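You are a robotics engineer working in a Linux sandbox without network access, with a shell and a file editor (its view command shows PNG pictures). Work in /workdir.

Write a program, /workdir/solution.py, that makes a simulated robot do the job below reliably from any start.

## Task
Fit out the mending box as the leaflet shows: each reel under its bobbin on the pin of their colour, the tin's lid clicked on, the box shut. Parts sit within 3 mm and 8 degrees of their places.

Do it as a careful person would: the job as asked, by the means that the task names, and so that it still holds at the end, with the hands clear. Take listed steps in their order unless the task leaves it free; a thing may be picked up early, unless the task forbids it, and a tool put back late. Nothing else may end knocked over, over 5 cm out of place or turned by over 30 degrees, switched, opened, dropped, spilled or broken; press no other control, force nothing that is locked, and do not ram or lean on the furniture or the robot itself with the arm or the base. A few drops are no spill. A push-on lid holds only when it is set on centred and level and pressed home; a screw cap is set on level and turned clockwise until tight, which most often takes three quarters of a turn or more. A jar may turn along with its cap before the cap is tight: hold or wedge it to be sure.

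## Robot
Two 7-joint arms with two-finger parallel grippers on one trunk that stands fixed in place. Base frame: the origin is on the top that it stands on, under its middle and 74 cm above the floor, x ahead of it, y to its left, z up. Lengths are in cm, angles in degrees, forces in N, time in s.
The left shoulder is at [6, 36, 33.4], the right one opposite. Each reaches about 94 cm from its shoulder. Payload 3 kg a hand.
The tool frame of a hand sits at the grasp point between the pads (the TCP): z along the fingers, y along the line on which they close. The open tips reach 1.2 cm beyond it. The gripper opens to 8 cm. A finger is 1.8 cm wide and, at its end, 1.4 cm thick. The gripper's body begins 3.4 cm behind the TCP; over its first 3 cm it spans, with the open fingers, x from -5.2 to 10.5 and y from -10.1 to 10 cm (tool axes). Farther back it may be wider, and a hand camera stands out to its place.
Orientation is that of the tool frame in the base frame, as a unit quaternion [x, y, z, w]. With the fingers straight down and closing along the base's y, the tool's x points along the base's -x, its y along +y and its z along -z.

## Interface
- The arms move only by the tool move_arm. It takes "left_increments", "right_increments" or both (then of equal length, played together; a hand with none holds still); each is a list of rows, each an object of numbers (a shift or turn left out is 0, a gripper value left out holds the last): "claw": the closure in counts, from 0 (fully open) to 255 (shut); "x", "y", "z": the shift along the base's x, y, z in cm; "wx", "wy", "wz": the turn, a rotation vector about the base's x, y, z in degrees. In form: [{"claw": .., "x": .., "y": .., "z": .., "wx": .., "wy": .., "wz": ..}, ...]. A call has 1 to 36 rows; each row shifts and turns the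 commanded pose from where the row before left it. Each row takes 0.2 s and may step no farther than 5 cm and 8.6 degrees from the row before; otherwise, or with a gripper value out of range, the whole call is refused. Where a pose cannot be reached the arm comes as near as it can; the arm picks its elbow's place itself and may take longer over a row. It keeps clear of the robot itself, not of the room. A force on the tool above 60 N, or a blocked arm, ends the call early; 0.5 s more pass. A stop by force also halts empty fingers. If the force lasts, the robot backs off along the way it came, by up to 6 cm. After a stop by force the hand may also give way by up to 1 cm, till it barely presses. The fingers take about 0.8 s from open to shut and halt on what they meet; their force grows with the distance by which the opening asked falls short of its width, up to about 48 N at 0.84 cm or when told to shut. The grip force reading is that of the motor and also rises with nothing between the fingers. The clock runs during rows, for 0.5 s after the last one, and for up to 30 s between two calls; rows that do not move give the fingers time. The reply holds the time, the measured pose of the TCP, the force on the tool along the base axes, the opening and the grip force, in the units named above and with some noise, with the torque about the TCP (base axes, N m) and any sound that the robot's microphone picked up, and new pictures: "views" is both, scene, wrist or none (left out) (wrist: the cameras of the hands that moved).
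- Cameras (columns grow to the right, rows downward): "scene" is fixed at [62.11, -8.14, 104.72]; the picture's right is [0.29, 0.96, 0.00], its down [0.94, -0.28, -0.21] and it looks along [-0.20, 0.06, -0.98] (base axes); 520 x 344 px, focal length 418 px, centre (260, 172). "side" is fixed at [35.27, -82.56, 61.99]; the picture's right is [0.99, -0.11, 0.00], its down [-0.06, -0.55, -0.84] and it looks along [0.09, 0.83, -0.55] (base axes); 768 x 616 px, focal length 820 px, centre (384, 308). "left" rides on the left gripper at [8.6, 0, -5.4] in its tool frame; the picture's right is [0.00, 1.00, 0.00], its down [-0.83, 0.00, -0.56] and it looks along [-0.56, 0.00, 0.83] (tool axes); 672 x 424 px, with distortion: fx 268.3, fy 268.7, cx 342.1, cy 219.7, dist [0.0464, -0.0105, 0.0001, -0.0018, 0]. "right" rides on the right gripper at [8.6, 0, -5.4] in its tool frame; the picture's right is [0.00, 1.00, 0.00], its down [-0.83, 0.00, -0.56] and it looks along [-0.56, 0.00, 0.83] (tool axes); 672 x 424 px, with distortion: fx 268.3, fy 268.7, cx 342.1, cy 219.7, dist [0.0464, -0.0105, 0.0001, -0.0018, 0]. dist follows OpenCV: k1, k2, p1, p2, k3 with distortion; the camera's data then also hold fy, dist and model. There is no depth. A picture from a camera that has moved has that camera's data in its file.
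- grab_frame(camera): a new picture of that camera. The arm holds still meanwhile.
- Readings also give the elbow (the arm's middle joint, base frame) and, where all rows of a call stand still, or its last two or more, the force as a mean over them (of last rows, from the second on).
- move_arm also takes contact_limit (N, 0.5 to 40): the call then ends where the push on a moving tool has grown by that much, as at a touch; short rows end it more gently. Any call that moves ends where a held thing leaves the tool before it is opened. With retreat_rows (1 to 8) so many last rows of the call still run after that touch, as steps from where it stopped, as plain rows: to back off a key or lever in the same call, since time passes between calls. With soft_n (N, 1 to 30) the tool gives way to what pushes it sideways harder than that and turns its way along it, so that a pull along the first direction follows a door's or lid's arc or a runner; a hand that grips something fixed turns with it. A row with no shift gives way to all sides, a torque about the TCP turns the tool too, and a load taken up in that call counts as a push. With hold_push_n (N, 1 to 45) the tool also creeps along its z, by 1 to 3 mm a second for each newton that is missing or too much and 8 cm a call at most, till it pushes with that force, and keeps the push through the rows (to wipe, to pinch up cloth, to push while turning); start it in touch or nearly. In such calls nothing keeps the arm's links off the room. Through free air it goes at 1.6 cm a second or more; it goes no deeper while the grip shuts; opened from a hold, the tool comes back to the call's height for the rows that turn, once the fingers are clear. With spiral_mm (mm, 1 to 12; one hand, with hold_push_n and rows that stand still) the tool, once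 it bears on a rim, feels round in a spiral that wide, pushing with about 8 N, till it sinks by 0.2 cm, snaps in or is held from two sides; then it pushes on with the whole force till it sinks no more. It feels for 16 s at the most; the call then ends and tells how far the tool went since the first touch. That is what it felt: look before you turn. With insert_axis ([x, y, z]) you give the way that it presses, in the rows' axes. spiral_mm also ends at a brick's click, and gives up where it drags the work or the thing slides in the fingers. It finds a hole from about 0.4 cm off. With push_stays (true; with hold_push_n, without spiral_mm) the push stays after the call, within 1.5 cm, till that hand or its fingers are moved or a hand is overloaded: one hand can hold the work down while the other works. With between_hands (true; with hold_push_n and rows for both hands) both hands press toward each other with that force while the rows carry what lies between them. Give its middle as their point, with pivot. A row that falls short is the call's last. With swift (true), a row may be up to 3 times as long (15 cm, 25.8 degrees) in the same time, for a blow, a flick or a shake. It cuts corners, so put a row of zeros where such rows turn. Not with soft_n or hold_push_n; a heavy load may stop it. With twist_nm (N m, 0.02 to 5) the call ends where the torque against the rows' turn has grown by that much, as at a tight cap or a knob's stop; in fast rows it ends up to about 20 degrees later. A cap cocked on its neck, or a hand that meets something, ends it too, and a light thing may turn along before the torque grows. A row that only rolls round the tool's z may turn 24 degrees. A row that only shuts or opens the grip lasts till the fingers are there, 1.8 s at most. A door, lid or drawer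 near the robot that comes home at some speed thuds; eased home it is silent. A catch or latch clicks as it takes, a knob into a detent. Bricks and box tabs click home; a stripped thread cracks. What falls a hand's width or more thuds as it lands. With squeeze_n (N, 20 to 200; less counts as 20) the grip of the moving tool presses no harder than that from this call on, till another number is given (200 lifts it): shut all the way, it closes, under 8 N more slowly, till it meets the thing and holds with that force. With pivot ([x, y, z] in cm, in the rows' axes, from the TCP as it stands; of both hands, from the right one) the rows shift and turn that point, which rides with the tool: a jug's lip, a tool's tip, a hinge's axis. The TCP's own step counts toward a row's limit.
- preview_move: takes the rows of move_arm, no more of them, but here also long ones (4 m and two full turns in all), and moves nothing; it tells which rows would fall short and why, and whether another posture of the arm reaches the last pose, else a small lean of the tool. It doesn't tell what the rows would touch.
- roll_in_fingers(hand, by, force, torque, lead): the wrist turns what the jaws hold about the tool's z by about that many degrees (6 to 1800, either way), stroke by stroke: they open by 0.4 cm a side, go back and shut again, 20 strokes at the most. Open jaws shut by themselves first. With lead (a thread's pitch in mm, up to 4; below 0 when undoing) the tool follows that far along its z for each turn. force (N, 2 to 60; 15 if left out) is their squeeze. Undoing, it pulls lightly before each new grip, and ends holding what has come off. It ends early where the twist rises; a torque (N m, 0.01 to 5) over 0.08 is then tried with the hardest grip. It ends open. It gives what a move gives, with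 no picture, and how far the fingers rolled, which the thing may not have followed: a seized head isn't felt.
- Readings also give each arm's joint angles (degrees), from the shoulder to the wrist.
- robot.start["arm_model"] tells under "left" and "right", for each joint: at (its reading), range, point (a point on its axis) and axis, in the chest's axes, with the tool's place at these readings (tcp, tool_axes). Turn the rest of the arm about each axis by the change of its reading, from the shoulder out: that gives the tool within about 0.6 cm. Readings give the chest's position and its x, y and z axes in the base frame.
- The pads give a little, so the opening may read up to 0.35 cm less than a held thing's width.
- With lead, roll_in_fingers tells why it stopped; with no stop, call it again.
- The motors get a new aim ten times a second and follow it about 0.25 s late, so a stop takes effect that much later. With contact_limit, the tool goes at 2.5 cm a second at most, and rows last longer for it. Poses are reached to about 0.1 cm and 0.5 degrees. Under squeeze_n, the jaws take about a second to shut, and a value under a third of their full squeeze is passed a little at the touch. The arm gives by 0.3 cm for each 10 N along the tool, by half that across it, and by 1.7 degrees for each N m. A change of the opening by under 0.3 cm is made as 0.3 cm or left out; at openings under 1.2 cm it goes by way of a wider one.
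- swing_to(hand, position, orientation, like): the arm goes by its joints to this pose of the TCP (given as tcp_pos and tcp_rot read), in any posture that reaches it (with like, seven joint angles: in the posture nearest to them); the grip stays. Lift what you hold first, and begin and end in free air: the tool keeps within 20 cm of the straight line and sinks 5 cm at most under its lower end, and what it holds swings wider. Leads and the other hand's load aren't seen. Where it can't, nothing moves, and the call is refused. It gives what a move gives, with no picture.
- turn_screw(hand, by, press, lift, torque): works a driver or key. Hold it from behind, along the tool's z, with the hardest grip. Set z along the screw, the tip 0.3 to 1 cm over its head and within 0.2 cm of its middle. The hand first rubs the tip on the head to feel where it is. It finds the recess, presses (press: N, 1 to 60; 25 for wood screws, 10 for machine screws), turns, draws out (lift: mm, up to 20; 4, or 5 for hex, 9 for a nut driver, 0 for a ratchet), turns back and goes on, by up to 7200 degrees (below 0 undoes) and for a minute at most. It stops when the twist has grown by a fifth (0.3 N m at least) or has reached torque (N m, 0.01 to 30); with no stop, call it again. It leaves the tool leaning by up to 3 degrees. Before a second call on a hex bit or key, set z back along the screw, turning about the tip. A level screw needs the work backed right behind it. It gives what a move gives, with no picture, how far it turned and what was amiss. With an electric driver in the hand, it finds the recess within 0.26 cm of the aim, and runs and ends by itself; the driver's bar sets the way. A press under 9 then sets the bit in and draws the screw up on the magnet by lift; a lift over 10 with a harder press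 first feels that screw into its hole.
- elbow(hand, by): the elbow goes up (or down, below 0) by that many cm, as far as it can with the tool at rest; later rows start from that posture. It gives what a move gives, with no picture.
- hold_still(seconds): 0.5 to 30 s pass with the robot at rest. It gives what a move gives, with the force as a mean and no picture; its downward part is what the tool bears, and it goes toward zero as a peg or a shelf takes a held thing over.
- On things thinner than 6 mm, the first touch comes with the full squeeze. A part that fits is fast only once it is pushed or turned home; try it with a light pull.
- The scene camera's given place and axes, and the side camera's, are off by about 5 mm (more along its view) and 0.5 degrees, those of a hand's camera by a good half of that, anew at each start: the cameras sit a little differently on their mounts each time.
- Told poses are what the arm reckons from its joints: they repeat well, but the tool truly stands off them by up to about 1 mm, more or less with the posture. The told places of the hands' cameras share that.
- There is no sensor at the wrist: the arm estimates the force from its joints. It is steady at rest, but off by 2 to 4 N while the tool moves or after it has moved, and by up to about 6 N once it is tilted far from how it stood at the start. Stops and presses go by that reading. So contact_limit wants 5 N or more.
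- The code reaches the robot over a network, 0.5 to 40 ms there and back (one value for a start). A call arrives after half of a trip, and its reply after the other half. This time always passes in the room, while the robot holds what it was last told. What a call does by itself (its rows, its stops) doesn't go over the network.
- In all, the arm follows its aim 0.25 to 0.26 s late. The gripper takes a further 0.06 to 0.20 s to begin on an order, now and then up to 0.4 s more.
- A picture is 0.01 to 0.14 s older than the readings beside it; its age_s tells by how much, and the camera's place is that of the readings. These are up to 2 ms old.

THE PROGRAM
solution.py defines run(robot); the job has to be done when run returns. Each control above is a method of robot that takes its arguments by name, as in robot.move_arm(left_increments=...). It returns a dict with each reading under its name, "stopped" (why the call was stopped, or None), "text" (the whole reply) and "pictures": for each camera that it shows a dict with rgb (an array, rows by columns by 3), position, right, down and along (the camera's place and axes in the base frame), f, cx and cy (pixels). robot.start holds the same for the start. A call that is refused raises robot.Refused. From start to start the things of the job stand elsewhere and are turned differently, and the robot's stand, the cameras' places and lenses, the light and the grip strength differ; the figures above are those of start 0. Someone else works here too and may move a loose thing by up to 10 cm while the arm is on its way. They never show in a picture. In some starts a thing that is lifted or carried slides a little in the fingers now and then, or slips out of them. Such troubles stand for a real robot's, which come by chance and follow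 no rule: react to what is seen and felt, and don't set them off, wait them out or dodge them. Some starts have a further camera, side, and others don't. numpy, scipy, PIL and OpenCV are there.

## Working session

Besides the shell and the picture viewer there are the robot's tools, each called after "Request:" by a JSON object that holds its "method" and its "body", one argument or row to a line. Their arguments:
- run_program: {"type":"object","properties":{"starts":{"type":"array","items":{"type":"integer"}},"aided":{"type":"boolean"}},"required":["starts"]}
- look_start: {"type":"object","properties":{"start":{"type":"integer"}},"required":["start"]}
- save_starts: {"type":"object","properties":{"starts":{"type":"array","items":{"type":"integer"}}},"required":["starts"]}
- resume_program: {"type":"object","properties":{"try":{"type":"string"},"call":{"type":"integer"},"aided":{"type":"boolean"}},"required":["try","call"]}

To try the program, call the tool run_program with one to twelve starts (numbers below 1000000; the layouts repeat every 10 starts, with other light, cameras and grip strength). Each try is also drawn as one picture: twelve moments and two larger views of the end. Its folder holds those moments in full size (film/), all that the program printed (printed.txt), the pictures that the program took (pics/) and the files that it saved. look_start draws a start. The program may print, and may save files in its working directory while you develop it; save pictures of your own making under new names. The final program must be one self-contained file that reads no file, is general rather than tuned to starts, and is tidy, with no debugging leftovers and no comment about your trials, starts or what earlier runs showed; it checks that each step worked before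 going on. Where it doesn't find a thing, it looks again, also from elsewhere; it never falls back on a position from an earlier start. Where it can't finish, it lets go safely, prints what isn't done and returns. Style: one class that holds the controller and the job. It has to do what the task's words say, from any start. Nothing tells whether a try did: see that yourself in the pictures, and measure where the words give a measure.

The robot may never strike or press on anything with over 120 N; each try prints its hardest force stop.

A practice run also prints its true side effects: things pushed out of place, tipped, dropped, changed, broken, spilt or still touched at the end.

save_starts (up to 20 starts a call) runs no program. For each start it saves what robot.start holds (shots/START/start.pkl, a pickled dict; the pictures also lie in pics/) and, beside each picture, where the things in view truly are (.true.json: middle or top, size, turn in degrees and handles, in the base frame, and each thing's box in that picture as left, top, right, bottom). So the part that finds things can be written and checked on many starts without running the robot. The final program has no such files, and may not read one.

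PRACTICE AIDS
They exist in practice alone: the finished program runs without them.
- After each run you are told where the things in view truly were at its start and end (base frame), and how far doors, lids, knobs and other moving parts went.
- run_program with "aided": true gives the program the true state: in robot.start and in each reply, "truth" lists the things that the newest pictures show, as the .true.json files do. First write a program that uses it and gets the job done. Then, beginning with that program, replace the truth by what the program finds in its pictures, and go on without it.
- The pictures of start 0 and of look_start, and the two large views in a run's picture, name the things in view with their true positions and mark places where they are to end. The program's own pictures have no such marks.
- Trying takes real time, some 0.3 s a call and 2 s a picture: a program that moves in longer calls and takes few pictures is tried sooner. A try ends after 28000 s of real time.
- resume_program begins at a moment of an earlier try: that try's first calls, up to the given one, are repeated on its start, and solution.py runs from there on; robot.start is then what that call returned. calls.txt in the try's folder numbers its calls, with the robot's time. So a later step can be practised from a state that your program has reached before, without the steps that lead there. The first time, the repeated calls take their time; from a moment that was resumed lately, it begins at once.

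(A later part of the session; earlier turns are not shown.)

View /workdir/dev/a.png

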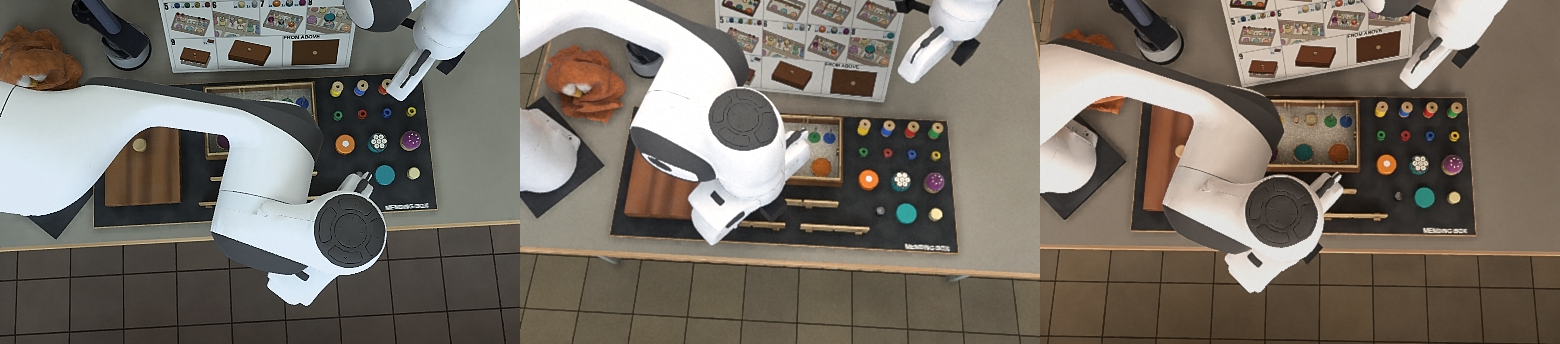

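Request:
{"method": "run_program", "body": {
  "starts": [44,45,46,47,48,49,50,51,52,53,54,55]
}}

```text
start 44: the program ran to its end; ended at 582 s after 375 calls; force stops 0; side effects: none; picture: runs/019_start44/film.png
truly, at the start (base frame, cm): long divider middle [51.6, 0.1, 1.6], turned 42.0 degrees; short divider middle [49.9, -8.8, 1.6], turned 42.0 degrees; short divider middle [63.7, 3.5, 1.6], turned 42.0 degrees; red cotton reel middle [60.6, 34.3, 1.9], turned 42.0 degrees; red wound bobbin middle [60.3, 26.0, 0.7], turned 42.0 degrees; yellow cotton reel middle [52.1, 26.7, 1.9], turned 42.0 degrees; yellow wound bobbin middle [68.9, 33.6, 0.7], turned 42.0 degrees; green cotton reel middle [64.9, 38.1, 1.9], turned 42.0 degrees; green wound bobbin middle [56.1, 22.2, 0.7], turned 42.0 degrees; blue cotton reel middle [56.3, 30.5, 1.9], turned 42.0 degrees; blue wound bobbin middle [64.6, 29.8, 0.7], turned 42.0 degrees; pincushion middle [72.7, 27.6, 1.8], turned 42.0 degrees; round tape measure middle [61.5, 17.6, 1.0], turned 42.0 degrees; thread wax cake middle [77.7, 22.0, 1.0], turned 42.0 degrees; button tin middle [67.1, 22.6, 1.2], turned 42.0 degrees; thimble middle [68.3, 13.7, 1.2], turned 42.0 degrees
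truly, at the end (base frame, cm): long divider middle [43.0, 10.0, 2.1], turned 42.0 degrees; short divider middle [46.0, 12.6, 2.1], turned 132.0 degrees; short divider middle [40.0, 7.3, 2.1], turned 132.0 degrees; red cotton reel middle [33.0, 6.3, 2.4], turned -30.0 degrees; red wound bobbin middle [33.0, 6.2, 4.8], turned -26.0 degrees; yellow cotton reel middle [35.7, 8.7, 2.4], turned 89.0 degrees; yellow wound bobbin middle [35.7, 8.6, 4.8], turned -48.0 degrees; green cotton reel middle [45.1, 17.1, 2.4], turned -61.0 degrees; green wound bobbin middle [45.2, 17.1, 4.8], turned -25.0 degrees; blue cotton reel middle [47.9, 19.5, 2.4], turned 87.0 degrees; blue wound bobbin middle [47.8, 19.4, 4.8], turned -40.0 degrees; pincushion middle [39.5, 1.8, 2.3], turned 174.0 degrees; round tape measure middle [51.6, 12.5, 1.5], turned 19.0 degrees; thread wax cake middle [41.7, 14.0, 1.5], turned -40.0 degrees; button tin middle [45.5, 7.2, 1.7], turned 10.0 degrees; thimble middle [39.0, 11.6, 1.7], turned -10.0 degrees
red bobbin: it slipped out of the fingers

start 45: the program ran to its end; ended at 572 s after 381 calls; force stops 0; side effects: none; picture: runs/019_start45/film.png
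truly, at the start (base frame, cm): long divider middle [51.1, -3.2, 1.5], turned 42.0 degrees; short divider middle [49.5, -12.1, 1.5], turned 42.0 degrees; short divider middle [63.1, 0.4, 1.5], turned 42.0 degrees; red cotton reel middle [59.6, 31.1, 1.8], turned 42.0 degrees; red wound bobbin middle [59.5, 22.8, 0.6], turned 42.0 degrees; yellow cotton reel middle [51.2, 23.4, 1.8], turned 42.0 degrees; yellow wound bobbin middle [67.9, 30.5, 0.6], turned 42.0 degrees; green cotton reel middle [63.8, 34.9, 1.8], turned 42.0 degrees; green wound bobbin middle [55.3, 19.0, 0.6], turned 42.0 degrees; blue cotton reel middle [55.4, 27.2, 1.8], turned 42.0 degrees; blue wound bobbin middle [63.7, 26.7, 0.6], turned 42.0 degrees; pincushion middle [71.8, 24.6, 1.8], turned 42.0 degrees; round tape measure middle [60.7, 14.5, 0.9], turned 42.0 degrees; thread wax cake middle [76.8, 19.1, 0.9], turned 42.0 degrees; button tin middle [66.2, 19.5, 1.2], turned 42.0 degrees; thimble middle [67.6, 10.6, 1.1], turned 42.0 degrees
truly, at the end (base frame, cm): long divider middle [42.2, 6.4, 2.0], turned 43.0 degrees; short divider middle [45.2, 9.2, 2.0], turned 133.0 degrees; short divider middle [39.2, 3.8, 2.0], turned 133.0 degrees; red cotton reel middle [32.3, 2.7, 2.3], turned -25.0 degrees; red wound bobbin middle [32.4, 2.6, 4.7], turned -28.0 degrees; yellow cotton reel middle [35.0, 5.0, 2.3], turned 105.0 degrees; yellow wound bobbin middle [35.0, 5.0, 4.7], turned -38.0 degrees; green cotton reel middle [44.2, 13.6, 2.3], turned -44.0 degrees; green wound bobbin middle [44.3, 13.6, 4.7], turned -25.0 degrees; blue cotton reel middle [46.9, 16.1, 2.3], turned 91.0 degrees; blue wound bobbin middle [47.0, 16.0, 4.7], turned -25.0 degrees; pincushion middle [38.9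, -1.8, 2.3], turned -85.0 degrees; round tape measure middle [50.8, 9.1, 1.4], turned -76.0 degrees; thread wax cake middle [40.9, 10.5, 1.4], turned -35.0 degrees; button tin middle [44.8, 3.7, 1.7], turned 9.0 degrees; thimble middle [38.3, 8.1, 1.6], turned -2.0 degrees
yellow reel: it slipped out of the fingers

start 46: the program ran to its end; ended at 538 s after 354 calls; force stops 0; side effects: none; picture: runs/019_start46/film.png
truly, at the start (base frame, cm): long divider middle [51.0, -2.9, 1.8], turned 42.0 degrees; short divider middle [49.3, -11.8, 1.8], turned 42.0 degrees; short divider middle [63.0, 0.5, 1.8], turned 42.0 degrees; red cotton reel middle [59.8, 31.3, 2.1], turned 42.0 degrees; red wound bobbin middle [59.6, 23.0, 0.9], turned 42.0 degrees; yellow cotton reel middle [51.4, 23.7, 2.1], turned 42.0 degrees; yellow wound bobbin middle [68.1, 30.6, 0.9], turned 42.0 degrees; green cotton reel middle [64.1, 35.1, 2.1], turned 42.0 degrees; green wound bobbin middle [55.4, 19.2, 0.9], turned 42.0 degrees; blue cotton reel middle [55.6, 27.5, 2.1], turned 42.0 degrees; blue wound bobbin middle [63.9, 26.8, 0.9], turned 42.0 degrees; pincushion middle [71.9, 24.7, 2.1], turned 42.0 degrees; round tape measure middle [60.8, 14.7, 1.2], turned 42.0 degrees; thread wax cake middle [77.0, 19.1, 1.2], turned 42.0 degrees; button tin middle [66.4, 19.7, 1.5], turned 42.0 degrees; thimble middle [67.7, 10.8, 1.4], turned 42.0 degrees
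truly, at the end (base frame, cm): long divider middle [42.4, 6.7, 2.3], turned 42.0 degrees; short divider middle [45.4, 9.4, 2.3], turned 132.0 degrees; short divider middle [39.5, 4.1, 2.3], turned 132.0 degrees; red cotton reel middle [32.5, 3.0, 2.6], turned -25.0 degrees; red wound bobbin middle [32.5, 3.1, 5.0], turned -30.0 degrees; yellow cotton reel middle [35.1, 5.4, 2.6], turned 100.0 degrees; yellow wound bobbin middle [35.1, 5.5, 5.0], turned -25.0 degrees; green cotton reel middle [44.5, 13.9, 2.6], turned -50.0 degrees; green wound bobbin middle [44.5, 13.9, 5.0], turned -25.0 degrees; blue cotton reel middle [47.2, 16.3, 2.6], turned 90.0 degrees; blue wound bobbin middle [47.2, 16.3, 5.0], turned -34.0 degrees; pincushion middle [39.0, -1.6, 2.6], turned 10.0 degrees; round tape measure middle [51.1, 9.4, 1.7], turned 105.0 degrees; thread wax cake middle [41.1, 10.8, 1.7], turned -40.0 degrees; button tin middle [45.0, 4.0, 2.0], turned 10.0 degrees; thimble middle [38.5, 8.5, 1.9], turned -10.0 degrees

start 47: the program ran to its end; ended at 544 s after 362 calls; force stops 0; side effects: none; picture: runs/019_start47/film.png
truly, at the start (base frame, cm): long divider middle [45.3, -6.4, 2.0], turned 40.0 degrees; short divider middle [43.3, -15.2, 2.0], turned 40.0 degrees; short divider middle [57.5, -3.5, 2.0], turned 40.0 degrees; red cotton reel middle [55.5, 27.4, 2.3], turned 40.0 degrees; red wound bobbin middle [55.0, 19.1, 1.1], turned 40.0 degrees; yellow cotton reel middle [46.7, 20.1, 2.3], turned 40.0 degrees; yellow wound bobbin middle [63.7, 26.4, 1.1], turned 40.0 degrees; green cotton reel middle [59.9, 31.0, 2.3], turned 40.0 degrees; green wound bobbin middle [50.6, 15.5, 1.1], turned 40.0 degrees; blue cotton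 reel middle [51.1, 23.8, 2.3], turned 40.0 degrees; blue wound bobbin middle [59.3, 22.8, 1.1], turned 40.0 degrees; pincushion middle [67.3, 20.3, 2.3], turned 40.0 degrees; round tape measure middle [55.8, 10.8, 1.4], turned 40.0 degrees; thread wax cake middle [72.1, 14.6, 1.4], turned 40.0 degrees; button tin middle [61.6, 15.5, 1.7], turned 40.0 degrees; thimble middle [62.5, 6.6, 1.6], turned 40.0 degrees
truly, at the end (base frame, cm): long divider middle [37.2, 3.9, 2.5], turned 39.0 degrees; short divider middle [40.3, 6.5, 2.5], turned 129.0 degrees; short divider middle [34.1, 1.4, 2.5], turned 129.0 degrees; red cotton reel middle [27.1, 0.7, 2.8], turned -29.0 degrees; red wound bobbin middle [27.1, 0.7, 5.2], turned -27.0 degrees; yellow cotton reel middle [29.9, 3.0, 2.8], turned 99.0 degrees; yellow wound bobbin middle [29.9, 3.0, 5.2], turned -16.0 degrees; green cotton reel middle [39.6, 10.9, 2.8], turned -51.0 degrees; green wound bobbin middle [39.6, 11.0, 5.2], turned 19.0 degrees; blue cotton reel middle [42.4, 13.2, 2.8], turned 89.0 degrees; blue wound bobbin middle [42.4, 13.3, 5.2], turned -28.0 degrees; pincushion middle [33.3, -4.1, 2.8], turned 89.0 degrees; round tape measure middle [45.8, 6.1, 1.9], turned 14.0 degrees; thread wax cake middle [36.0, 8.1, 1.9], turned -41.0 degrees; button tin middle [39.6, 1.1, 2.2], turned 18.0 degrees; thimble middle [33.4, 5.8, 2.1], turned -10.0 degrees

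start 48: the program ran to its end; ended at 806 s after 489 calls; force stops 0; side effects: none; picture: runs/019_start48/film.png
truly, at the start (base frame, cm): long divider middle [52.4, -1.8, 2.1], turned 43.0 degrees; short divider middle [50.9, -10.7, 2.1], turned 43.0 degrees; short divider middle [64.3, 1.9, 2.1], turned 43.0 degrees; red cotton reel middle [60.3, 32.6, 2.4], turned 43.0 degrees; red wound bobbin middle [60.3, 24.3, 1.2], turned 43.0 degrees; yellow cotton reel middle [52.0, 24.8, 2.4], turned 43.0 degrees; yellow wound bobbin middle [68.5, 32.2, 1.2], turned 43.0 degrees; green cotton reel middle [64.4, 36.5, 2.4], turned 43.0 degrees; green wound bobbin middle [56.1, 20.4, 1.2], turned 43.0 degrees; blue cotton reel middle [56.1, 28.7, 2.4], turned 43.0 degrees; blue wound bobbin middle [64.4, 28.3, 1.2], turned 43.0 degrees; pincushion middle [72.6, 26.3, 2.3], turned 43.0 degrees; round tape measure middle [61.7, 16.0, 1.5], turned 43.0 degrees; thread wax cake middle [77.7, 20.9, 1.5], turned 43.0 degrees; button tin middle [67.1, 21.2, 1.7], turned 43.0 degrees; thimble middle [68.7, 12.3, 1.7], turned 43.0 degrees
truly, at the end (base frame, cm): long divider middle [43.3, 8.3, 2.6], turned 44.0 degrees; short divider middle [46.2, 11.0, 2.6], turned 134.0 degrees; short divider middle [40.5, 5.5, 2.6], turned 134.0 degrees; red cotton reel middle [33.5, 4.2, 2.9], turned -26.0 degrees; red wound bobbin middle [33.5, 4.2, 5.3], turned -29.0 degrees; yellow cotton reel middle [36.2, 6.7, 2.9], turned 105.0 degrees; yellow wound bobbin middle [36.1, 6.7, 5.3], turned -35.0 degrees; green cotton reel middle [45.3, 15.4, 2.9], turned -45.0 degrees; green wound bobbin middle [45.3, 15.4, 5.3], turned 25.0 degrees; blue cotton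 reel middle [47.9, 17.8, 2.9], turned 174.0 degrees; blue wound bobbin middle [47.8, 17.8, 5.3], turned -30.0 degrees; pincushion middle [40.1, -0.1, 2.8], turned -84.0 degrees; round tape measure middle [51.9, 11.0, 2.0], turned -84.0 degrees; thread wax cake middle [41.9, 12.2, 2.0], turned -35.0 degrees; button tin middle [46.0, 5.6, 2.2], turned -85.0 degrees; thimble middle [39.4, 9.8, 2.2], turned -5.0 degrees
blue reel: it slipped out of the fingers
blue reel: the fingers met something on their way down

start 49: the program ran to its end; ended at 568 s after 378 calls; force stops 0; side effects: none; picture: runs/019_start49/film.png
truly, at the start (base frame, cm): long divider middle [49.3, -5.3, 1.5], turned 41.0 degrees; short divider middle [47.4, -14.2, 1.5], turned 41.0 degrees; short divider middle [61.4, -2.2, 1.5], turned 41.0 degrees; red cotton reel middle [59.0, 28.6, 1.8], turned 41.0 degrees; red wound bobbin middle [58.6, 20.4, 0.6], turned 41.0 degrees; yellow cotton reel middle [50.3, 21.2, 1.8], turned 41.0 degrees; yellow wound bobbin middle [67.2, 27.8, 0.6], turned 41.0 degrees; green cotton reel middle [63.3, 32.3, 1.8], turned 41.0 degrees; green wound bobbin middle [54.2, 16.7, 0.6], turned 41.0 degrees; blue cotton reel middle [54.7, 24.9, 1.8], turned 41.0 degrees; blue wound bobbin middle [62.9, 24.1, 0.6], turned 41.0 degrees; pincushion middle [70.9, 21.7, 1.7], turned 41.0 degrees; round tape measure middle [59.5, 12.0, 0.9], turned 41.0 degrees; thread wax cake middle [75.8, 16.0, 0.9], turned 41.0 degrees; button tin middle [65.2, 16.9, 1.1], turned 41.0 degrees; thimble middle [66.3, 7.9, 1.1], turned 41.0 degrees
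truly, at the end (base frame, cm): long divider middle [40.8, 4.9, 2.0], turned 40.0 degrees; short divider middle [43.9, 7.4, 2.0], turned 130.0 degrees; short divider middle [37.7, 2.3, 2.0], turned 130.0 degrees; red cotton reel middle [30.8, 1.4, 2.3], turned -30.0 degrees; red wound bobbin middle [30.8, 1.4, 4.7], turned -30.0 degrees; yellow cotton reel middle [33.5, 3.7, 2.3], turned 99.0 degrees; yellow wound bobbin middle [33.5, 3.7, 4.7], turned -16.0 degrees; green cotton reel middle [43.2, 11.9, 2.3], turned -51.0 degrees; green wound bobbin middle [43.1, 11.8, 4.7], turned -31.0 degrees; blue cotton reel middle [45.9, 14.2, 2.3], turned 90.0 degrees; blue wound bobbin middle [45.9, 14.2, 4.7], turned -28.0 degrees; pincushion middle [37.1, -3.3, 2.2], turned 10.0 degrees; round tape measure middle [49.5, 7.1, 1.4], turned 20.0 degrees; thread wax cake middle [39.6, 8.9, 1.4], turned -40.0 degrees; button tin middle [43.3, 2.0, 1.6], turned 10.0 degrees; thimble middle [37.0, 6.7, 1.6], turned -10.0 degrees
blue bobbin: it slipped out of the fingers

start 50: the program ran to its end; ended at 539 s after 364 calls; force stops 0; side effects: none; picture: runs/019_start50/film.png
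truly, at the start (base frame, cm): long divider middle [43.1, -8.1, 2.4], turned 39.0 degrees; short divider middle [41.0, -16.9, 2.4], turned 39.0 degrees; short divider middle [55.3, -5.3, 2.4], turned 39.0 degrees; red cotton reel middle [53.7, 25.6, 2.7], turned 39.0 degrees; red wound bobbin middle [53.0, 17.4, 1.5], turned 39.0 degrees; yellow cotton reel middle [44.8, 18.4, 2.7], turned 39.0 degrees; yellow wound bobbin middle [61.9, 24.5, 1.5], turned 39.0 degrees; green cotton reel middle [58.1, 29.2, 2.7], turned 39.0 degrees; green wound bobbin middle [48.6, 13.8, 1.5], turned 39.0 degrees; blue cotton reel middle [49.3, 22.0, 2.7], turned 39.0 degrees; blue wound bobbin middle [57.5, 20.9, 1.5], turned 39.0 degrees; pincushion middle [65.4, 18.4, 2.6], turned 39.0 degrees; round tape measure middle [53.8, 9.0, 1.8], turned 39.0 degrees; thread wax cake middle [70.2, 12.6, 1.8], turned 39.0 degrees; button tin middle [59.6, 13.7, 2.0], turned 39.0 degrees; thimble middle [60.5, 4.7, 2.0], turned 39.0 degrees
truly, at the end (base frame, cm): long divider middle [35.3, 2.4, 2.9], turned 39.0 degrees; short divider middle [38.3, 4.9, 2.9], turned 128.0 degrees; short divider middle [32.1, 0.0, 2.9], turned 128.0 degrees; red cotton reel middle [25.1, -0.7, 3.2], turned -31.0 degrees; red wound bobbin middle [25.1, -0.7, 5.6], turned -21.0 degrees; yellow cotton reel middle [27.9, 1.6, 3.2], turned 100.0 degrees; yellow wound bobbin middle [28.0, 1.6, 5.6], turned -25.0 degrees; green cotton reel middle [37.8, 9.4, 3.2], turned -50.0 degrees; green wound bobbin middle [37.8, 9.4, 5.6], turned 13.0 degrees; blue cotton reel middle [40.6, 11.7, 3.2], turned 88.0 degrees; blue wound bobbin middle [40.6, 11.6, 5.6], turned -34.0 degrees; pincushion middle [31.3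, -5.7, 3.1], turned 91.0 degrees; round tape measure middle [44.0, 4.4, 2.3], turned -80.0 degrees; thread wax cake middle [34.2, 6.5, 2.3], turned -40.0 degrees; button tin middle [37.6, -0.5, 2.5], turned -80.0 degrees; thimble middle [31.5, 4.3, 2.5], turned -10.0 degrees

start 51: the program ran to its end; ended at 535 s after 352 calls; force stops 0; side effects: none; picture: runs/019_start51/film.png
truly, at the start (base frame, cm): long divider middle [44.9, -5.7, 2.1], turned 40.0 degrees; short divider middle [42.9, -14.6, 2.1], turned 40.0 degrees; short divider middle [57.1, -2.8, 2.1], turned 40.0 degrees; red cotton reel middle [55.0, 28.1, 2.4], turned 40.0 degrees; red wound bobbin middle [54.5, 19.8, 1.2], turned 40.0 degrees; yellow cotton reel middle [46.3, 20.8, 2.4], turned 40.0 degrees; yellow wound bobbin middle [63.3, 27.1, 1.2], turned 40.0 degrees; green cotton reel middle [59.4, 31.7, 2.4], turned 40.0 degrees; green wound bobbin middle [50.1, 16.2, 1.2], turned 40.0 degrees; blue cotton reel middle [50.7, 24.4, 2.4], turned 40.0 degrees; blue wound bobbin middle [58.9, 23.5, 1.2], turned 40.0 degrees; pincushion middle [66.9, 21.0, 2.3], turned 40.0 degrees; round tape measure middle [55.4, 11.4, 1.5], turned 40.0 degrees; thread wax cake middle [71.7, 15.3, 1.5], turned 40.0 degrees; button tin middle [61.1, 16.2, 1.7], turned 40.0 degrees; thimble middle [62.1, 7.3, 1.7], turned 40.0 degrees
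truly, at the end (base frame, cm): long divider middle [36.9, 4.3, 2.6], turned 40.0 degrees; short divider middle [39.9, 6.8, 2.6], turned 129.0 degrees; short divider middle [33.8, 1.8, 2.6], turned 129.0 degrees; red cotton reel middle [26.8, 0.9, 2.9], turned -31.0 degrees; red wound bobbin middle [26.8, 0.9, 5.3], turned -35.0 degrees; yellow cotton reel middle [29.6, 3.2, 2.9], turned 99.0 degrees; yellow wound bobbin middle [29.6, 3.2, 5.3], turned -21.0 degrees; green cotton reel middle [39.3, 11.2, 2.9], turned -51.0 degrees; green wound bobbin middle [39.3, 11.2, 5.3], turned -16.0 degrees; blue cotton reel middle [42.1, 13.5, 2.9], turned -91.0 degrees; blue wound bobbin middle [42.1, 13.5, 5.3], turned -35.0 degrees; pincushion middle [33.1, -3.9, 2.8], turned 90.0 degrees; round tape measure middle [45.6, 6.5, 2.0], turned -80.0 degrees; thread wax cake middle [35.8, 8.3, 2.0], turned -40.0 degrees; button tin middle [39.3, 1.3, 2.2], turned 90.0 degrees; thimble middle [33.1, 6.1, 2.2], turned -10.0 degrees

start 52: the program ran to its end; ended at 736 s after 490 calls; force stops 0; side effects: none; picture: runs/019_start52/film.png
truly, at the start (base frame, cm): long divider middle [47.0, -6.0, 2.3], turned 38.0 degrees; short divider middle [44.7, -14.8, 2.3], turned 38.0 degrees; short divider middle [59.2, -3.4, 2.3], turned 38.0 degrees; red cotton reel middle [57.9, 27.5, 2.6], turned 38.0 degrees; red wound bobbin middle [57.1, 19.3, 1.4], turned 38.0 degrees; yellow cotton reel middle [48.9, 20.4, 2.6], turned 38.0 degrees; yellow wound bobbin middle [66.1, 26.4, 1.4], turned 38.0 degrees; green cotton reel middle [62.3, 31.1, 2.6], turned 38.0 degrees; green wound bobbin middle [52.7, 15.7, 1.4], turned 38.0 degrees; blue cotton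 reel middle [53.4, 24.0, 2.6], turned 38.0 degrees; blue wound bobbin middle [61.6, 22.8, 1.4], turned 38.0 degrees; pincushion middle [69.6, 20.2, 2.5], turned 38.0 degrees; round tape measure middle [57.8, 10.9, 1.7], turned 38.0 degrees; thread wax cake middle [74.2, 14.3, 1.7], turned 38.0 degrees; button tin middle [63.7, 15.5, 1.9], turned 38.0 degrees; thimble middle [64.4, 6.6, 1.9], turned 38.0 degrees
truly, at the end (base frame, cm): long divider middle [38.5, 4.2, 2.8], turned 39.0 degrees; short divider middle [41.7, 6.8, 2.8], turned 129.0 degrees; short divider middle [35.5, 1.8, 2.8], turned 129.0 degrees; red cotton reel middle [28.5, 1.0, 3.1], turned -30.0 degrees; red wound bobbin middle [28.5, 1.1, 5.5], turned -33.0 degrees; yellow cotton reel middle [31.3, 3.2, 3.1], turned 101.0 degrees; yellow wound bobbin middle [31.3, 3.3, 5.5], turned -35.0 degrees; green cotton reel middle [41.0, 11.2, 3.1], turned -50.0 degrees; green wound bobbin middle [41.1, 11.2, 5.5], turned -35.0 degrees; blue cotton reel middle [43.9, 13.5, 3.1], turned 81.0 degrees; blue wound bobbin middle [43.9, 13.4, 5.5], turned -52.0 degrees; pincushion middle [34.7, -3.9, 3.0], turned 90.0 degrees; round tape measure middle [47.3, 6.3, 2.2], turned 100.0 degrees; thread wax cake middle [37.4, 8.3, 2.2], turned -39.0 degrees; button tin middle [41.0, 1.3, 2.4], turned -89.0 degrees; thimble middle [34.7, 6.1, 2.4], turned -3.0 degrees
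blue bobbin: it slipped out of the fingers
blue bobbin: it slipped out of the fingers
thimble: it did not go into its place

start 53: the program ran to its end; ended at 647 s after 403 calls; force stops 0; side effects: none; picture: runs/019_start53/film.png
truly, at the start (base frame, cm): long divider middle [46.4, -4.1, 2.0], turned 42.0 degrees; short divider middle [44.7, -13.0, 2.0], turned 42.0 degrees; short divider middle [58.4, -0.8, 2.0], turned 42.0 degrees; red cotton reel middle [55.4, 30.0, 2.3], turned 42.0 degrees; red wound bobbin middle [55.1, 21.8, 1.1], turned 42.0 degrees; yellow cotton reel middle [46.9, 22.5, 2.3], turned 42.0 degrees; yellow wound bobbin middle [63.7, 29.3, 1.1], turned 42.0 degrees; green cotton reel middle [59.7, 33.8, 2.3], turned 42.0 degrees; green wound bobbin middle [50.9, 18.0, 1.1], turned 42.0 degrees; blue cotton reel middle [51.2, 26.2, 2.3], turned 42.0 degrees; blue wound bobbin middle [59.4, 25.5, 1.1], turned 42.0 degrees; pincushion middle [67.5, 23.4, 2.3], turned 42.0 degrees; round tape measure middle [56.3, 13.4, 1.4], turned 42.0 degrees; thread wax cake middle [72.5, 17.8, 1.4], turned 42.0 degrees; button tin middle [61.9, 18.4, 1.7], turned 42.0 degrees; thimble middle [63.1, 9.5, 1.6], turned 42.0 degrees
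truly, at the end (base frame, cm): long divider middle [38.0, 5.8, 2.5], turned 41.0 degrees; short divider middle [40.9, 8.4, 2.5], turned 132.0 degrees; short divider middle [35.0, 3.2, 2.5], turned 131.0 degrees; red cotton reel middle [28.0, 2.2, 2.8], turned -39.0 degrees; red wound bobbin middle [28.0, 2.2, 5.2], turned -30.0 degrees; yellow cotton reel middle [30.7, 4.6, 2.8], turned -30.0 degrees; yellow wound bobbin middle [30.7, 4.6, 5.2], turned -16.0 degrees; green cotton reel middle [40.1, 12.9, 2.8], turned -51.0 degrees; green wound bobbin middle [40.2, 12.8, 5.2], turned 13.0 degrees; blue cotton reel middle [42.9, 15.2, 2.8], turned 89.0 degrees; blue wound bobbin middle [42.9, 15.2, 5.2], turned -30.0 degrees; pincushion middle [34.4, -2.4, 2.8], turned -170.0 degrees; round tape measure middle [46.5, 8.3, 1.9], turned -75.0 degrees; thread wax cake middle [36.7, 9.8, 1.9], turned -40.0 degrees; button tin middle [40.5, 3.0, 2.2], turned 10.0 degrees; thimble middle [34.0, 7.6, 2.1], turned -35.0 degrees
red reel: it slipped out of the fingers
thimble: it slipped out of the fingers

start 54: the program ran to its end; ended at 534 s after 357 calls; force stops 1, the hardest at 60 N; side effects: none; picture: runs/019_start54/film.png
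truly, at the start (base frame, cm): long divider middle [51.6, 0.1, 1.6], turned 42.0 degrees; short divider middle [49.9, -8.8, 1.6], turned 42.0 degrees; short divider middle [63.7, 3.5, 1.6], turned 42.0 degrees; red cotton reel middle [60.6, 34.3, 1.9], turned 42.0 degrees; red wound bobbin middle [60.3, 26.0, 0.7], turned 42.0 degrees; yellow cotton reel middle [52.1, 26.7, 1.9], turned 42.0 degrees; yellow wound bobbin middle [68.9, 33.6, 0.7], turned 42.0 degrees; green cotton reel middle [64.9, 38.1, 1.9], turned 42.0 degrees; green wound bobbin middle [56.1, 22.2, 0.7], turned 42.0 degrees; blue cotton reel middle [56.3, 30.5, 1.9], turned 42.0 degrees; blue wound bobbin middle [64.6, 29.8, 0.7], turned 42.0 degrees; pincushion middle [72.7, 27.6, 1.8], turned 42.0 degrees; round tape measure middle [61.5, 17.6, 1.0], turned 42.0 degrees; thread wax cake middle [77.7, 22.0, 1.0], turned 42.0 degrees; button tin middle [67.1, 22.6, 1.2], turned 42.0 degrees; thimble middle [68.3, 13.7, 1.2], turned 42.0 degrees
truly, at the end (base frame, cm): long divider middle [43.1, 10.0, 2.1], turned 42.0 degrees; short divider middle [46.1, 12.7, 2.1], turned 132.0 degrees; short divider middle [40.1, 7.4, 2.1], turned 132.0 degrees; red cotton reel middle [33.2, 6.3, 2.4], turned -30.0 degrees; red wound bobbin middle [33.1, 6.3, 4.8], turned -29.0 degrees; yellow cotton reel middle [35.8, 8.7, 2.4], turned -90.0 degrees; yellow wound bobbin middle [35.8, 8.7, 4.8], turned -35.0 degrees; green cotton reel middle [45.3, 17.1, 2.4], turned -60.0 degrees; green wound bobbin middle [45.3, 17.1, 4.8], turned -30.0 degrees; blue cotton reel middle [48.0, 19.5, 2.4], turned 89.0 degrees; blue wound bobbin middle [48.0, 19.5, 4.8], turned -40.0 degrees; pincushion middle [39.7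, 1.7, 2.3], turned 0.0 degrees; round tape measure middle [51.7, 12.5, 1.5], turned 20.0 degrees; thread wax cake middle [41.9, 14.0, 1.5], turned -40.0 degrees; button tin middle [45.7, 7.1, 1.7], turned 10.0 degrees; thimble middle [39.3, 11.7, 1.7], turned -10.0 degrees

start 55: the program ran to its end; ended at 535 s after 364 calls; force stops 0; side effects: none; picture: runs/019_start55/film.png
truly, at the start (base frame, cm): long divider middle [51.1, -3.1, 1.5], turned 42.0 degrees; short divider middle [49.5, -12.1, 1.5], turned 42.0 degrees; short divider middle [63.1, 0.4, 1.5], turned 42.0 degrees; red cotton reel middle [59.6, 31.1, 1.8], turned 42.0 degrees; red wound bobbin middle [59.4, 22.8, 0.6], turned 42.0 degrees; yellow cotton reel middle [51.2, 23.4, 1.8], turned 42.0 degrees; yellow wound bobbin middle [67.9, 30.5, 0.6], turned 42.0 degrees; green cotton reel middle [63.8, 35.0, 1.8], turned 42.0 degrees; green wound bobbin middle [55.2, 19.0, 0.6], turned 42.0 degrees; blue cotton reel middle [55.4, 27.3, 1.8], turned 42.0 degrees; blue wound bobbin middle [63.7, 26.7, 0.6], turned 42.0 degrees; pincushion middle [71.8, 24.6, 1.8], turned 42.0 degrees; round tape measure middle [60.7, 14.5, 0.9], turned 42.0 degrees; thread wax cake middle [76.8, 19.1, 0.9], turned 42.0 degrees; button tin middle [66.2, 19.6, 1.2], turned 42.0 degrees; thimble middle [67.6, 10.6, 1.1], turned 42.0 degrees
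truly, at the end (base frame, cm): long divider middle [42.3, 6.6, 2.0], turned 43.0 degrees; short divider middle [45.3, 9.4, 2.0], turned 133.0 degrees; short divider middle [39.4, 4.0, 2.0], turned 133.0 degrees; red cotton reel middle [32.5, 2.7, 2.3], turned -29.0 degrees; red wound bobbin middle [32.4, 2.7, 4.7], turned -30.0 degrees; yellow cotton reel middle [35.1, 5.2, 2.3], turned 105.0 degrees; yellow wound bobbin middle [35.1, 5.2, 4.7], turned -30.0 degrees; green cotton reel middle [44.3, 13.8, 2.3], turned -50.0 degrees; green wound bobbin middle [44.3, 13.7, 4.7], turned 20.0 degrees; blue cotton reel middle [47.1, 16.2, 2.3], turned 95.0 degrees; blue wound bobbin middle [47.0, 16.2, 4.7], turned -30.0 degrees; pincushion middle [39.0, -1.6, 2.3], turned 95.0 degrees; round tape measure middle [50.9, 9.3, 1.4], turned -76.0 degrees; thread wax cake middle [40.9, 10.7, 1.4], turned -35.0 degrees; button tin middle [45.0, 3.9, 1.7], turned 95.0 degrees; thimble middle [38.4, 8.3, 1.6], turned -4.0 degrees
```

```bash
cd /workdir && ls runs | tail -20 && for s in 54 52 48; do echo "=== $s"; cat runs/019_start$s/printed.txt | tail -20; done
```

```text
016_start36
016_start37
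016_start38
016_start39
016_start40
016_start41
016_start42
016_start43
019_start44
019_start45
019_start46
019_start47
019_start48
019_start49
019_start50
019_start51
019_start52
019_start53
019_start54
019_start55
=== 54
=== 52
blue bobbin: it slipped out of the fingers
blue bobbin: it slipped out of the fingers
thimble: it did not go into its place
=== 48
blue reel: it slipped out of the fingers
blue reel: the fingers met something on their way down
```

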